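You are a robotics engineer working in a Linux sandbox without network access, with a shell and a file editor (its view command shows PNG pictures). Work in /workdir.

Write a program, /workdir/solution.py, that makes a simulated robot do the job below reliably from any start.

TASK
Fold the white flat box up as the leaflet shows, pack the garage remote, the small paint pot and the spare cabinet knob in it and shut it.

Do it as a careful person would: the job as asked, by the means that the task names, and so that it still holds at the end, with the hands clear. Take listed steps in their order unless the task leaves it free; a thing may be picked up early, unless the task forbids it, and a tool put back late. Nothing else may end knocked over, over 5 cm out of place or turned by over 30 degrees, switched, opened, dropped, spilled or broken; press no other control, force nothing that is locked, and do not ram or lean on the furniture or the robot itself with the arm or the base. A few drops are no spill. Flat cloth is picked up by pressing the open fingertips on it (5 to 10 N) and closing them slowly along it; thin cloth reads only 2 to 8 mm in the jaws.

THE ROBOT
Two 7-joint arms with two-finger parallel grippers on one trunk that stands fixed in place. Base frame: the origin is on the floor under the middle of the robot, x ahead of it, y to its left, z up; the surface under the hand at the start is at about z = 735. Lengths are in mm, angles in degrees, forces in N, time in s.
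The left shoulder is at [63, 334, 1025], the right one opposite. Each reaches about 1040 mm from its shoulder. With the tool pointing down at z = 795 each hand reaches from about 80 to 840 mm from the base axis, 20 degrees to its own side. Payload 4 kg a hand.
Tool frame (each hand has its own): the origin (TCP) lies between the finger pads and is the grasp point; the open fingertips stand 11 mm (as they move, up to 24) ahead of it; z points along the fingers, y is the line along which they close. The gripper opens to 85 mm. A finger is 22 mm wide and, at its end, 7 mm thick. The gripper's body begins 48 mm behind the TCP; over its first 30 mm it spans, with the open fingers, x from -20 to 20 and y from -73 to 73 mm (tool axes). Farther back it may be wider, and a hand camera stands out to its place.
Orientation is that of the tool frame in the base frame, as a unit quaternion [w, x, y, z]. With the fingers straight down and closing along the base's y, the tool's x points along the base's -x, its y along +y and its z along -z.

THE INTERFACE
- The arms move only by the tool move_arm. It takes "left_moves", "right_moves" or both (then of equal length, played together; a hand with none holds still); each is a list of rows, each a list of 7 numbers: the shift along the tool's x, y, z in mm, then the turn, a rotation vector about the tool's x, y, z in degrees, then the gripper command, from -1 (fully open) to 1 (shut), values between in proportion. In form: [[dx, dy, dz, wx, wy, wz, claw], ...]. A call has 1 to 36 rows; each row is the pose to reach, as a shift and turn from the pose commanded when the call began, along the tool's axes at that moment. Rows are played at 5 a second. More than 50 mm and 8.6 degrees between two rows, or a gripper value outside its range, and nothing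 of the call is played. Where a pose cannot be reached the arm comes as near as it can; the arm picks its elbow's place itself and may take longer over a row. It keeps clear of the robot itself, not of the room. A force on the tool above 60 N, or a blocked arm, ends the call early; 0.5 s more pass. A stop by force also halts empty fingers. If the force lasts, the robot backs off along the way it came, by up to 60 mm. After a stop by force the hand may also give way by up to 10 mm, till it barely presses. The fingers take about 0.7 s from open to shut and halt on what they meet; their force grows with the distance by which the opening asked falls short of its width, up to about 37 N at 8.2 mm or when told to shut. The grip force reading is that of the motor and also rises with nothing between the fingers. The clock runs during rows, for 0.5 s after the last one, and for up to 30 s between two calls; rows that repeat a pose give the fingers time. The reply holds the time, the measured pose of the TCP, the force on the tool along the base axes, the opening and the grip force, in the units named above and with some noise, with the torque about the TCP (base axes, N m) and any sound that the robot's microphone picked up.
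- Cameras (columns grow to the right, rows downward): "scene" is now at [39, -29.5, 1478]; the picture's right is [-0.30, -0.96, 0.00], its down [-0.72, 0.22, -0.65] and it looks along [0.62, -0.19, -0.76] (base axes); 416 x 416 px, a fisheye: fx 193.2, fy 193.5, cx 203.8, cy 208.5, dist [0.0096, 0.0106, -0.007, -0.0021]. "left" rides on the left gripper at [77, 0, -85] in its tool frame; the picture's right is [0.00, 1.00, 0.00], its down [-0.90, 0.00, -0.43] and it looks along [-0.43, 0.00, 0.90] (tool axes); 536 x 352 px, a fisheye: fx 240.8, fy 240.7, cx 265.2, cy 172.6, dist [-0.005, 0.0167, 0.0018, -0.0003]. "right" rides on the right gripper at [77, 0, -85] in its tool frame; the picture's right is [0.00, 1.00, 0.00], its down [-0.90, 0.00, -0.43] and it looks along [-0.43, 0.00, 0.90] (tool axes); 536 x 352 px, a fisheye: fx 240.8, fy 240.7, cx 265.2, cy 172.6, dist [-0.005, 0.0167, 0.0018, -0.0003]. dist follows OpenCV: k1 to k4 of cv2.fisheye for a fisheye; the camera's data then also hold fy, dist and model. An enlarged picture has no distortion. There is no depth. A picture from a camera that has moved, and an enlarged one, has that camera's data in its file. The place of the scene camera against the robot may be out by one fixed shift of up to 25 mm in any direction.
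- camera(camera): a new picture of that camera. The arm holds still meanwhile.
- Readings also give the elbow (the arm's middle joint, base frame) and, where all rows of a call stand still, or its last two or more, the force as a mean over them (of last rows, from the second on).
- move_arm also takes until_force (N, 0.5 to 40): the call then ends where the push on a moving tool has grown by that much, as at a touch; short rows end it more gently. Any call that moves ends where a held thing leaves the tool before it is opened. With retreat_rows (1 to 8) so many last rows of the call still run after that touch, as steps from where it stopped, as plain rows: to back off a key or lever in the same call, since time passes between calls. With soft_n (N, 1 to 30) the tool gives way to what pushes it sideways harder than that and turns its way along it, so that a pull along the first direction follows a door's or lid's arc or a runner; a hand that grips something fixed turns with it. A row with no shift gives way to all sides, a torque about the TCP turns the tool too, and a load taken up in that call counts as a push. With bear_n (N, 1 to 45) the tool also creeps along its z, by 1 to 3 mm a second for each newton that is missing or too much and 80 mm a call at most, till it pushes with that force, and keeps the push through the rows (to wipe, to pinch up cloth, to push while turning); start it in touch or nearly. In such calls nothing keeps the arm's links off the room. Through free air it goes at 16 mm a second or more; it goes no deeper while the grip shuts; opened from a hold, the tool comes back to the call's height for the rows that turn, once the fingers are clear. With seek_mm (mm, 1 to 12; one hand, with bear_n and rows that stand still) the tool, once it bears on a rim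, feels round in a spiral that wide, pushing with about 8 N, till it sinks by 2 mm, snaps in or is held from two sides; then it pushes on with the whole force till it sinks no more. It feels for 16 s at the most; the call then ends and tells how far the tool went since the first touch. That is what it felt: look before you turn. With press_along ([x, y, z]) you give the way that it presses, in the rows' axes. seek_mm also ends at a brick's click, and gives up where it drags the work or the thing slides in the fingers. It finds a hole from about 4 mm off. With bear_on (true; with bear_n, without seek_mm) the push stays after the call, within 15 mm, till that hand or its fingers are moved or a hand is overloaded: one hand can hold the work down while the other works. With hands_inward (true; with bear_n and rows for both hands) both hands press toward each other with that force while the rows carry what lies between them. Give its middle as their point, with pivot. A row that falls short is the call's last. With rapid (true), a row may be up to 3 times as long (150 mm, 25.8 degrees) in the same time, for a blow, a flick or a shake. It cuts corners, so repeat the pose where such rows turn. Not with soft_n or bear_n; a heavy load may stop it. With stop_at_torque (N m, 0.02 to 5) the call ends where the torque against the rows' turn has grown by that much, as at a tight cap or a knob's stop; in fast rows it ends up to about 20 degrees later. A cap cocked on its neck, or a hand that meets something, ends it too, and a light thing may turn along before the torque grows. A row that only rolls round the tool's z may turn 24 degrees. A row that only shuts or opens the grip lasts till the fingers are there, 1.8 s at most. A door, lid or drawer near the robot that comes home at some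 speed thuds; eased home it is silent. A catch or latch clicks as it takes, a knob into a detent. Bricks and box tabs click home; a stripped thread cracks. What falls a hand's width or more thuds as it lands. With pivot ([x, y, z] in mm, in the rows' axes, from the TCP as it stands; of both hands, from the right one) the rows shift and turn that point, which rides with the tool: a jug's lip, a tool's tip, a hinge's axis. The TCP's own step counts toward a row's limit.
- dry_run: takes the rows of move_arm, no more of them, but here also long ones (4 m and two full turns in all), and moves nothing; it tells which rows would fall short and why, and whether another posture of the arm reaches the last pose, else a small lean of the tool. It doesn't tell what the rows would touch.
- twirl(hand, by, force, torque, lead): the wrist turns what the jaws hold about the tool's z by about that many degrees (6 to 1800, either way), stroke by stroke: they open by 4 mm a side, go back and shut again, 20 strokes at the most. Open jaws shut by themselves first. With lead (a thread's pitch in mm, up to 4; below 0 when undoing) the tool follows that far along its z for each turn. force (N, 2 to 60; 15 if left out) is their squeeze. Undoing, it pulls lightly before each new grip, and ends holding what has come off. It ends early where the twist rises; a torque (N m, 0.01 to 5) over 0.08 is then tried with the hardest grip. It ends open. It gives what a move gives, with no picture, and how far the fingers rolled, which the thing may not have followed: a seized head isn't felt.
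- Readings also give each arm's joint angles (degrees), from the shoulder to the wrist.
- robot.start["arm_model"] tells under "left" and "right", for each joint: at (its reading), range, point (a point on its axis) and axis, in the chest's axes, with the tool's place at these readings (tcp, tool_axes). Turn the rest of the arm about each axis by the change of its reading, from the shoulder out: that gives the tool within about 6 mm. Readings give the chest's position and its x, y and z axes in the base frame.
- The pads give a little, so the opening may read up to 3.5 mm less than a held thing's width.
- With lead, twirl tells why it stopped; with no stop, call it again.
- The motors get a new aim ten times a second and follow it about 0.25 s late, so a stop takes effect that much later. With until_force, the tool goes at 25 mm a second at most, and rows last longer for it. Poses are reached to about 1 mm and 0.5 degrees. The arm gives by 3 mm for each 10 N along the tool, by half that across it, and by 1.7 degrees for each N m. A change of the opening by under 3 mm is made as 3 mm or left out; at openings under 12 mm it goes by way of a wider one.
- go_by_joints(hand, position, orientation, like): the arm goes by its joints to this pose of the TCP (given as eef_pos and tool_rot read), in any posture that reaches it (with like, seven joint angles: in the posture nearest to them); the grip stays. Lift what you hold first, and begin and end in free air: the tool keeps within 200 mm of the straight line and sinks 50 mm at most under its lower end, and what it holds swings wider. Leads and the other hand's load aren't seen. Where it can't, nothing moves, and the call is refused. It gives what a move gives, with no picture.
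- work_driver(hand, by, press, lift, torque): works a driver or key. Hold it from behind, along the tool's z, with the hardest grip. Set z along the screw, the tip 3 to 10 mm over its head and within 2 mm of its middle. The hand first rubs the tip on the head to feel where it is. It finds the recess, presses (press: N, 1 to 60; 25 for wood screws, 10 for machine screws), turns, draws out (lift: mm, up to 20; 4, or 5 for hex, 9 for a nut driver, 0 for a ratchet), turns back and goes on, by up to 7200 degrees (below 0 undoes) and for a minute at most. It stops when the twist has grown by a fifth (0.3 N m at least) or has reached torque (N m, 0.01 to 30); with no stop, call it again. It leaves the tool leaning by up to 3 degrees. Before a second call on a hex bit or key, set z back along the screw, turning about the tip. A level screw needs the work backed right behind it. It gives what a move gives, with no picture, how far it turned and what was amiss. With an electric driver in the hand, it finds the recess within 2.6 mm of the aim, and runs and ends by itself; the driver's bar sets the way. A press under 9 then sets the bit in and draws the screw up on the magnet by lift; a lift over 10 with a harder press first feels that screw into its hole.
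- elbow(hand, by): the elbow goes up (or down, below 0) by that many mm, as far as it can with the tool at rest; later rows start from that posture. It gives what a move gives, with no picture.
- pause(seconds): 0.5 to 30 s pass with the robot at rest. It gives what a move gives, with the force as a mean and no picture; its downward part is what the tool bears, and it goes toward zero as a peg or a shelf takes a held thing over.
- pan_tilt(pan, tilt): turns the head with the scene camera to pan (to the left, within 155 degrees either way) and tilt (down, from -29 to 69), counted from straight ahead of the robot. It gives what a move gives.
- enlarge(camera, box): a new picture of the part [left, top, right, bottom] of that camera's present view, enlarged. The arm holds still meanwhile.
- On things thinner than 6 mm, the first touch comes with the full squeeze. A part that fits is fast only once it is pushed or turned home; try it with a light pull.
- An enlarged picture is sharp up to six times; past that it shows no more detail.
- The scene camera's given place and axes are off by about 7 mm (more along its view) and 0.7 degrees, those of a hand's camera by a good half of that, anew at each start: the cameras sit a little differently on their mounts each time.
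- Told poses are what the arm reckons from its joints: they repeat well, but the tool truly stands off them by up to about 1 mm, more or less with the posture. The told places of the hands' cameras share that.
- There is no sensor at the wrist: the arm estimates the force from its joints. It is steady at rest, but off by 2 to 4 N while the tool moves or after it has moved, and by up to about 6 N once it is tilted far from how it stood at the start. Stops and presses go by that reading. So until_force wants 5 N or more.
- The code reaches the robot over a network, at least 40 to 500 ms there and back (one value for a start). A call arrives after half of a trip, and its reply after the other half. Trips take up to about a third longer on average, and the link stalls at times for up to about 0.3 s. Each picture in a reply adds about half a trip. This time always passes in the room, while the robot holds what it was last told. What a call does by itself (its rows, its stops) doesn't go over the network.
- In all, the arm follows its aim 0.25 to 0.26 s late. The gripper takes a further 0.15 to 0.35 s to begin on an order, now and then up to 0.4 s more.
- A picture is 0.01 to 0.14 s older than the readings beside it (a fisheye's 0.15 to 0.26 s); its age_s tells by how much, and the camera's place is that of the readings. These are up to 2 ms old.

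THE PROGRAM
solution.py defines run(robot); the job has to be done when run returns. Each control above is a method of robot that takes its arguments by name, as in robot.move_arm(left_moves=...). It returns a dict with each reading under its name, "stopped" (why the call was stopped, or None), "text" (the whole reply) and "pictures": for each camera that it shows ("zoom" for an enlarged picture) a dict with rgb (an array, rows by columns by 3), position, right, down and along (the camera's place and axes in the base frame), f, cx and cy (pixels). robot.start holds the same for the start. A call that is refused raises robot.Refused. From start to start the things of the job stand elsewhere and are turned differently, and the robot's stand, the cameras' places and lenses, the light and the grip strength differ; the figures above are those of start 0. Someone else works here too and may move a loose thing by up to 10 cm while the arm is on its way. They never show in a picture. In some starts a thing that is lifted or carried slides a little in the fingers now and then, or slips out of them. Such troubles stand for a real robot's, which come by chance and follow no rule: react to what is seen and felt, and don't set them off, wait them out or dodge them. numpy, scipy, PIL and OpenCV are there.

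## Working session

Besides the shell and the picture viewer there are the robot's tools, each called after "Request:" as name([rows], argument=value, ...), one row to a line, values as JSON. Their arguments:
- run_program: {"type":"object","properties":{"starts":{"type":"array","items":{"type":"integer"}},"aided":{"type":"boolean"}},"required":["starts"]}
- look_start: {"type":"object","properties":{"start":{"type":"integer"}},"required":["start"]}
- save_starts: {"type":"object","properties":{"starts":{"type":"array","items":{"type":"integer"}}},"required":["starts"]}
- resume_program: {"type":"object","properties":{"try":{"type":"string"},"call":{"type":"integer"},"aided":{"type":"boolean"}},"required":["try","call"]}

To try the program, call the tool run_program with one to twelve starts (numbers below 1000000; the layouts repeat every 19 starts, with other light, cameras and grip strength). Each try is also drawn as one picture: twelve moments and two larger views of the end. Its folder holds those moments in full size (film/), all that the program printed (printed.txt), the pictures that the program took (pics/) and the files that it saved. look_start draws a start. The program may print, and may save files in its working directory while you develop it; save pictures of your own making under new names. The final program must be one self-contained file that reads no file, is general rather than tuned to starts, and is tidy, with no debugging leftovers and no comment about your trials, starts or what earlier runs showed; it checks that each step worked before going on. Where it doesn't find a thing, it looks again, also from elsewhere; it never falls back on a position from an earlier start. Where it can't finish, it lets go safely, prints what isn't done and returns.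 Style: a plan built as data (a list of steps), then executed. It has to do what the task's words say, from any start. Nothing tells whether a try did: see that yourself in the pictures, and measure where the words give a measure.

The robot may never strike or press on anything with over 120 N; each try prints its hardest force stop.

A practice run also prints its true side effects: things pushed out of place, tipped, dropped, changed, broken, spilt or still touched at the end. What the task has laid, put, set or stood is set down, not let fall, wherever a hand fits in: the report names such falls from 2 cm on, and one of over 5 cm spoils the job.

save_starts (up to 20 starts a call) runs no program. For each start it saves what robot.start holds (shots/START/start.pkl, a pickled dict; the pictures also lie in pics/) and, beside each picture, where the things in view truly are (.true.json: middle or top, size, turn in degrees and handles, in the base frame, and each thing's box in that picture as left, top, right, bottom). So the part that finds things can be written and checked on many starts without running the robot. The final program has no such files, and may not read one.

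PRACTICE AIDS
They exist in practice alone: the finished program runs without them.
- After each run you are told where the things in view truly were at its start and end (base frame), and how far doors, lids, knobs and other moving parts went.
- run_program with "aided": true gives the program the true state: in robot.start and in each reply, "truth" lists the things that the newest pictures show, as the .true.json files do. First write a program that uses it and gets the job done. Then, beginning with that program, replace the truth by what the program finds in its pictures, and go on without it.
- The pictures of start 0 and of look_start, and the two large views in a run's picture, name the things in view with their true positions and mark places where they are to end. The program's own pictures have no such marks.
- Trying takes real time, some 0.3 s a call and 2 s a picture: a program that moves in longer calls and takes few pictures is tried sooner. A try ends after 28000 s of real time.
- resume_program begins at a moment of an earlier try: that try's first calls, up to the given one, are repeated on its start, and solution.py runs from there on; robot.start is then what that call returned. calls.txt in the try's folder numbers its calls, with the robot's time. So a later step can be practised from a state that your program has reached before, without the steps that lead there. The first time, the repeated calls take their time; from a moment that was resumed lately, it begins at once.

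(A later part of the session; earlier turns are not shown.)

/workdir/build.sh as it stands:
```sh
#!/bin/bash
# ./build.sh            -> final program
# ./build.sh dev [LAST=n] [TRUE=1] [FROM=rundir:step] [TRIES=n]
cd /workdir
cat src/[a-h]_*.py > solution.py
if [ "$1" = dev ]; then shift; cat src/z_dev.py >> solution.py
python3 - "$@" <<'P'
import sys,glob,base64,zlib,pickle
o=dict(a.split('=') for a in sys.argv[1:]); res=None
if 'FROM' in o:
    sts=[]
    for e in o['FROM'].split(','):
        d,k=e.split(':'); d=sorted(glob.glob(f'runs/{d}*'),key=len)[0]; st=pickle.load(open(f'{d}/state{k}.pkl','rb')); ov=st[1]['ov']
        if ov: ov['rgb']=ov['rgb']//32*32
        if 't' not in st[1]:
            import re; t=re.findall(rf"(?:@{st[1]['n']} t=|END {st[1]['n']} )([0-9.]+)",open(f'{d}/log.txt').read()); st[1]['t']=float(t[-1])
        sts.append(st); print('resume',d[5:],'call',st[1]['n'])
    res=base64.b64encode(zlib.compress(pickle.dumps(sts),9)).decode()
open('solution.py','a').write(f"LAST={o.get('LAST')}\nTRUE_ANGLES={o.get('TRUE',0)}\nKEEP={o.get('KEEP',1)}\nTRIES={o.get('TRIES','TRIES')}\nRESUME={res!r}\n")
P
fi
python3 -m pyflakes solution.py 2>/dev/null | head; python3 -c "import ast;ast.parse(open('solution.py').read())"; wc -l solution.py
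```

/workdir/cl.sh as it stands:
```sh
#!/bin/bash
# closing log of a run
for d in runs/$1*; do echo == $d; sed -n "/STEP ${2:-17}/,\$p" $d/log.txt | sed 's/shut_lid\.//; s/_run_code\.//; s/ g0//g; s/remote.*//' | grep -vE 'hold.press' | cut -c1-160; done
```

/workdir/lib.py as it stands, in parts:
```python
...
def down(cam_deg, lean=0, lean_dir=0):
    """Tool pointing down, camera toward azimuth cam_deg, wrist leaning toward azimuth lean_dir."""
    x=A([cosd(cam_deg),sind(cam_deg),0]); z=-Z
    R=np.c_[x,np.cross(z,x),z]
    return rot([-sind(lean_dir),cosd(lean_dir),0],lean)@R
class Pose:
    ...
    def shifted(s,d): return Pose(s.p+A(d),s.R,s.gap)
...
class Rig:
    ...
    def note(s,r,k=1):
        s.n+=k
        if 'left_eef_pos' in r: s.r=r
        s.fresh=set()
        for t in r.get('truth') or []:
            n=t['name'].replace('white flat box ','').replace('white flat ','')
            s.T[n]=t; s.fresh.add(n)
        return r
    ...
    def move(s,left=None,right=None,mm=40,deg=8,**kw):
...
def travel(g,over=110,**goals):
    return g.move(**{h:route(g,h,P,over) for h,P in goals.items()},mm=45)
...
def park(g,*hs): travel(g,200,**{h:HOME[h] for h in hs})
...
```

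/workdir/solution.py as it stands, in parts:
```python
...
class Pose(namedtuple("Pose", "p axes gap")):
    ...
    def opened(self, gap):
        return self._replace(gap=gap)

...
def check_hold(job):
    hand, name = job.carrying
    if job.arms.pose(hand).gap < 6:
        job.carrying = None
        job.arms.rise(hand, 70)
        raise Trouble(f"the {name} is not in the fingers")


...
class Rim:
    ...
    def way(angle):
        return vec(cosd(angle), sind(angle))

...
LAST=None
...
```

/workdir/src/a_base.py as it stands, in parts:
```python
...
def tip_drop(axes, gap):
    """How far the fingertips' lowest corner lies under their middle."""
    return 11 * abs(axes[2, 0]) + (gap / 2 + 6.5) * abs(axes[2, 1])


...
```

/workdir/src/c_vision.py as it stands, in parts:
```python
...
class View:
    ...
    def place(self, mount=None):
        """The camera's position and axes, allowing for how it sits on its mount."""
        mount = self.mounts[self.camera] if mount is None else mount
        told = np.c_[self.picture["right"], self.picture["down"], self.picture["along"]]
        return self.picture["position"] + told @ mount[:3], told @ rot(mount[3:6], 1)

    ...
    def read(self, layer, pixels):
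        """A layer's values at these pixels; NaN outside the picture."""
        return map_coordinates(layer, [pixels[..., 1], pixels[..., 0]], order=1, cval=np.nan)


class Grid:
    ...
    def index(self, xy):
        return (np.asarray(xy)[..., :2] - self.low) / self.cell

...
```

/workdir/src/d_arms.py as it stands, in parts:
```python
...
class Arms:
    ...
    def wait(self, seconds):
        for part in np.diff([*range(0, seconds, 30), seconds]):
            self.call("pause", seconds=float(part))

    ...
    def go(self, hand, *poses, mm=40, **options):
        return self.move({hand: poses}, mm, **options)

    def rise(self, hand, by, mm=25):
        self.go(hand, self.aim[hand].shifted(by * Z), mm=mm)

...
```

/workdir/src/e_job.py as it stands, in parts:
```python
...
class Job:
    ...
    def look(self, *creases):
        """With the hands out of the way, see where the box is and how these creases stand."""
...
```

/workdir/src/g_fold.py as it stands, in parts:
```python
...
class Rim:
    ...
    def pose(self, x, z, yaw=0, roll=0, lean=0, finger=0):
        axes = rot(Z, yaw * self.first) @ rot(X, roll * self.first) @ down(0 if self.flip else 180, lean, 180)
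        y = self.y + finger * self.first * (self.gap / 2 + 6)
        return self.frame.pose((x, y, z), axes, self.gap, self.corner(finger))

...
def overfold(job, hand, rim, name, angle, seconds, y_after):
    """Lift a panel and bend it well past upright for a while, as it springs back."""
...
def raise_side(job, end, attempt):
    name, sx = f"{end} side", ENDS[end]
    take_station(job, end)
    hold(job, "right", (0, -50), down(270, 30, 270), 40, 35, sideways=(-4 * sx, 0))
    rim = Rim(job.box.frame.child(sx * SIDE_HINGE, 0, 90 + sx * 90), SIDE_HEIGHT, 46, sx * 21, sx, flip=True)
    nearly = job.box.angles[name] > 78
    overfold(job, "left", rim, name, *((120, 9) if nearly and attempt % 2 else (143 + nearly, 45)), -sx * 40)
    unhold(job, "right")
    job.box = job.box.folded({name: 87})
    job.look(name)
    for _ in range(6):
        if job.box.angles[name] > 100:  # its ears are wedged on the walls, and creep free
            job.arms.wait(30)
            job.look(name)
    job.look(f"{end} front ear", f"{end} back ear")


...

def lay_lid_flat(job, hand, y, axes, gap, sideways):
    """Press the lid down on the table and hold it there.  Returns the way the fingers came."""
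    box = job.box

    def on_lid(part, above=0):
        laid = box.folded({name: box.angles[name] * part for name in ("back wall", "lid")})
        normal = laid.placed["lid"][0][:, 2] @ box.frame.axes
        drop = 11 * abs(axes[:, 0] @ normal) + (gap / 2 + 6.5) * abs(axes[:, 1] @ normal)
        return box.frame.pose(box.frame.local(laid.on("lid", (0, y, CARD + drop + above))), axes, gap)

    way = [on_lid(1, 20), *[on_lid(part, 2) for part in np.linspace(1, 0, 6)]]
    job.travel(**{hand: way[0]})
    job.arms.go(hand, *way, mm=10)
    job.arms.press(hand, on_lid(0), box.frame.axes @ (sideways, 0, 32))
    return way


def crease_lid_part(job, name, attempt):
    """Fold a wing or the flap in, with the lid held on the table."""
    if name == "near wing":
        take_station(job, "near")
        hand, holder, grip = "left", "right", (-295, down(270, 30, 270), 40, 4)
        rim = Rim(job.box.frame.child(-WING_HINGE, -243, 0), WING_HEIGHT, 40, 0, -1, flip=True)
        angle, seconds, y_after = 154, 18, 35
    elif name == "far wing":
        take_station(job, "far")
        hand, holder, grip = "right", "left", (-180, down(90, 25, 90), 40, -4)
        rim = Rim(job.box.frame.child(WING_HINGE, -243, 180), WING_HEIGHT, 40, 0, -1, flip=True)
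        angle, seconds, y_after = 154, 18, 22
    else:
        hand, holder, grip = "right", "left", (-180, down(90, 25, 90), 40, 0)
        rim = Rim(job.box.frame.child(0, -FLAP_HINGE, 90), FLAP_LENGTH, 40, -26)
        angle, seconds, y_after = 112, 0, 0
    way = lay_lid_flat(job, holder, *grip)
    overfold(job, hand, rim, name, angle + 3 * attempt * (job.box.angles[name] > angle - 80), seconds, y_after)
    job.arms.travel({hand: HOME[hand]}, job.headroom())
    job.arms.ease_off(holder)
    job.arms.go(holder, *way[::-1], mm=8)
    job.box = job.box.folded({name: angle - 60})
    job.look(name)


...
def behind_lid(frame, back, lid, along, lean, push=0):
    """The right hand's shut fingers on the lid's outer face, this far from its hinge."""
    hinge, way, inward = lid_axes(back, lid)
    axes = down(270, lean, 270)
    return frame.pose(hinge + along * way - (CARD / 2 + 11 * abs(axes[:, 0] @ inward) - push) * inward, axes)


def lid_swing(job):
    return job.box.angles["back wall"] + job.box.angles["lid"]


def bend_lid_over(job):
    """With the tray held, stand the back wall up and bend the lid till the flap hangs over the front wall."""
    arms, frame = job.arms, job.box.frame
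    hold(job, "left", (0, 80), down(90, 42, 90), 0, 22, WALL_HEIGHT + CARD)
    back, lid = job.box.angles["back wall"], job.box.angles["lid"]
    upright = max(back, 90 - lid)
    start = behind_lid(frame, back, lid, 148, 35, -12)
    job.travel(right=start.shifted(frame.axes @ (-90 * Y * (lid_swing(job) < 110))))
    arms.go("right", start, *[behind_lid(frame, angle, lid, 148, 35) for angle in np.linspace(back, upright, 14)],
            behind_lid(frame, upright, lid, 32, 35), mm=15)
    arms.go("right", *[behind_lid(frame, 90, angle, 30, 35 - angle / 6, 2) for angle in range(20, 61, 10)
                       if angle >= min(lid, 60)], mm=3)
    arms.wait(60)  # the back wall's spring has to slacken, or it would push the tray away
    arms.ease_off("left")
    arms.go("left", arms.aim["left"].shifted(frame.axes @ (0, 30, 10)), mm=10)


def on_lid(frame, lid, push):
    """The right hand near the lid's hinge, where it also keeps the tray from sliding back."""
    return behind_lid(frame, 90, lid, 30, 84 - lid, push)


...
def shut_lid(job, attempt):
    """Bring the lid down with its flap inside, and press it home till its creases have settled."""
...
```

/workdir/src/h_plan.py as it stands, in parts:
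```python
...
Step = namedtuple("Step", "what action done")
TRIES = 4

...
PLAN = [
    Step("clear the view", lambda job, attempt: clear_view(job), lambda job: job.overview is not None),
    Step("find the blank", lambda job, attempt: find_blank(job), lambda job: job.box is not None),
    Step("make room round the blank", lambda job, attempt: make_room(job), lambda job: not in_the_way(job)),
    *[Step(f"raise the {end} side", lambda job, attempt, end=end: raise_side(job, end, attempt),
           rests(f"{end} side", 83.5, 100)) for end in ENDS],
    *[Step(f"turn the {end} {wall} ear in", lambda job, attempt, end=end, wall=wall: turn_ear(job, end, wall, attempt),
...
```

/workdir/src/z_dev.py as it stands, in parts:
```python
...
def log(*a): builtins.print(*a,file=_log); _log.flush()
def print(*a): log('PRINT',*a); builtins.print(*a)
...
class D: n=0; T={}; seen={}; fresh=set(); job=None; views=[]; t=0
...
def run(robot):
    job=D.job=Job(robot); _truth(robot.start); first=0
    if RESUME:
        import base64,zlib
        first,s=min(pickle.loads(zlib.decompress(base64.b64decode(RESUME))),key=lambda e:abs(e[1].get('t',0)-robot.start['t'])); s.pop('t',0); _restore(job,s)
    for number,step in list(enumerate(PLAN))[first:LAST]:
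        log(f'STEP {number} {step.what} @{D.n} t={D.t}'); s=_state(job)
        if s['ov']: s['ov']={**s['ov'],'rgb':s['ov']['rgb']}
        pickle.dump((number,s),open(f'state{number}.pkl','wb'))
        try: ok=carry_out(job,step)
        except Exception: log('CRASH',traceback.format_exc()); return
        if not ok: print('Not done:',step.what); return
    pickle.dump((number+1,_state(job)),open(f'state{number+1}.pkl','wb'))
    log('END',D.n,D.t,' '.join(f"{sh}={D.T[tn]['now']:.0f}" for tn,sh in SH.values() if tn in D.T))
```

Request:
resume_program(try="039_start3", call=422, aided=true)

```text
start 3: the program ran to its end; ended at 1161 s after 32 calls; force stops 0; side effects: none; picture: runs/041_start3/film.png
truly, at the start (base frame, mm): white flat box middle [480.0, 173.0, 736.0], turned 153.0 degrees; garage remote middle [391.0, 456.0, 743.0], turned -10.0 degrees; white flat box inside top [479.0, 171.0, 738.0], turned 153.0 degrees; small paint pot middle [536.0, -186.0, 748.0], turned -127.0 degrees; spare cabinet knob middle [458.0, 462.0, 747.0], turned -18.0 degrees; white flat box lid middle [374.0, -33.0, 736.0], turned to 0.0 degrees (shut 90.0, open 0.0); white flat box back wall middle [426.0, 68.0, 736.0], turned to -0.0 degrees (shut 90.0, open 0.0); white flat box right lid wing middle [281.0, 11.0, 736.0], turned to 0.0 degrees (shut 90.0, open 0.0); white flat box left lid wing middle [464.0, -83.0, 736.0], turned to 0.0 degrees (shut 90.0, open 0.0); white flat box right back ear middle [326.0, 120.0, 736.0], turned to 0.0 degrees (shut 90.0, open 0.0); white flat box lid flap middle [325.0, -129.0, 736.0], turned to 0.0 degrees (shut 90.0, open 0.0); white flat box left back ear middle [527.0, 17.0, 736.0], turned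 to 0.0 degrees (shut 90.0, open 0.0); white flat box inner wall middle [561.0, 331.0, 736.0], turned to -0.0 degrees (shut 90.0, open 0.0); white flat box right side middle [379.0, 225.0, 736.0], turned to 0.0 degrees (shut 90.0, open 0.0); white flat box right front ear middle [433.0, 329.0, 736.0], turned to -0.0 degrees (shut 90.0, open 0.0); white flat box left side middle [581.0, 121.0, 736.0], turned to 0.0 degrees (shut 90.0, open 0.0)
truly, at the end (base frame, mm): white flat box middle [447.0, 66.0, 736.0], turned 178.0 degrees; garage remote middle [416.0, 44.0, 746.0], turned -92.0 degrees; white flat box inside top [447.0, 64.0, 738.0], turned 178.0 degrees; small paint pot middle [491.0, 57.0, 751.0], turned -174.0 degrees; spare cabinet knob middle [420.0, 108.0, 751.0], turned -92.0 degrees; white flat box wall top middle [450.0, 154.0, 790.0], turned to 89.2 degrees (shut 90.0, open 0.0); white flat box front wall middle [450.0, 157.0, 763.0], turned to 89.5 degrees (shut 90.0, open 0.0); white flat box inner wall middle [450.0, 150.0, 763.0], turned to 90.0 degrees (shut 90.0, open 0.0)
truly, parts that move: white flat box lid turns from 90 (shut) to 0 (open) degrees: 0 at the start, 0 to 94.4 on the way, 94.4 at the end; white flat box back wall turns from 90 (shut) to 0 (open) degrees: -0 at the start, -0 to 90.6 on the way, 87.8 at the end; white flat box right lid wing turns from 90 (shut) to 0 (open) degrees: 0 at the start, 0 to 91.4 on the way, 91 at the end; white flat box left lid wing turns from 90 (shut) to 0 (open) degrees: 0 at the start, 0 to 91.9 on the way, 91.4 at the end; white flat box right back ear turns from 90 (shut) to 0 (open) degrees: 0 at the start, 0 to 92.6 on the way, 89.6 at the end; white flat box lid flap turns from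 90 (shut) to 0 (open) degrees: 0 at the start, 0 to 107.4 on the way, 85.4 at the end; white flat box left back ear turns from 90 (shut) to 0 (open) degrees: 0 at the start, 0 to 92.8 on the way, 89.6 at the end; white flat box inner wall turns from 90 (shut) to 0 (open) degrees: -0 at the start, -0 to 90.1 on the way, 90 at the end
```

```bash
cd /workdir; ./cl.sh 041 | tail -n +6
```

```text
  [429] bend_lid_over R(-0.8,-109.3,85.6) F(-0,-4,4) BW=76 Lid=23
  [430] bend_lid_over R(-0.7,-66.4,70.0) F(1,-4,5) BW=91 Lid=61
  [431] bend_lid_over.wait L(0.2,79.5,62.5) F(-2,1,23) R(-0.9,-66.4,69.8) F(1,-4,5)
  [432] bend_lid_over.wait L(0.2,79.5,62.5) F(-2,1,22) R(-1.0,-66.4,69.8) F(1,-3,5)
  [433] bend_lid_over.ease_off L(0.1,79.8,64.6) F(-0,1,-0)
  [434] bend_lid_over L(-0.0,109.8,75.0) F(-1,-1,-0)
  [435] tuck_flap L(-0.1,113.3,130.3) F(-1,0,-0)
  [436] tuck_flap L(0.6,94.1,112.8) F(-1,0,0) Fl=69
  [437] tuck_flap L(0.2,86.6,105.0) F(0,1,1) Lid=63 Fl=89
  [438] tuck_flap L(0.0,80.1,98.1) F(-2,2,1) BW=87 Lid=68 Fl=99
  [439] tuck_flap L(0.7,73.6,90.8) F(-2,4,1) Nb=89 Fb=89 BW=85 Lid=71 Fl=107 box(447,69,736 y178 t0) 
  [440] tuck_flap L(0.0,76.7,75.3) F(-0,2,1) R(-0.7,-64.7,67.7) F(-0,-2,4) Lid=76 Fl=104 knob(420,109,751 y-92 t0)
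  [441] tuck_flap L(0.1,80.3,60.6) F(-1,2,1) R(-0.0,-63.7,64.6) F(-0,-3,4) BW=87 Lid=80 Fl=99 box(447,66,736 y178 t0) 
  [442] tuck_flap L(-0.1,81.1,59.7) F(-1,3,1) R(0.2,-62.3,62.2) F(-1,-4,11) Lid=83
  [443] tuck_flap L(0.1,92.1,60.7) F(-1,-2,-0) R(0.1,-61.8,58.2) F(0,-0,6) Lid=89 Fl=90
  [444] tuck_flap L(0.0,144.7,120.6) F(-1,-0,-1)
  [445] shut_lid L(0.0,60.1,117.9) F(-1,-1,-1)
  [446] shut_lid L(-0.4,59.8,63.1) F(-1,-1,-1) R(-0.1,-61.3,54.2) F(-0,-0,6) Lid=94 Fl=86
  [447] shut_lid L(-0.2,59.8,56.0) F(-1,-0,-0)
  [448] wait R(-0.1,-61.5,54.3) F(1,-1,6)
  [449] shut_lid R(-0.5,-71.7,152.7) F(-1,0,1)
  [450] shut_lid L(-0.6,79.7,126.5) F(-0,-1,-2)
  [451] park.travel L(-80.2,383.7,304.8) g46 F(-1,-1,-1) R(-47.1,-534.2,303.5) g46 F(-0,-0,1)
  [452] wait
LOOK [454] at(446.5,65.8,-2.1) err(-0.5,-0.2,-0.1) BW=88.0/88? Lid=93.0/94?
END 454 1160.5 Ns=90 Fs=90 Nf=90 Ff=90 Nb=90 Fb=90 FW=90 WT=89 IW=90 BW=88 Lid=94 Fl=85 Fw=91 Nw=91
```

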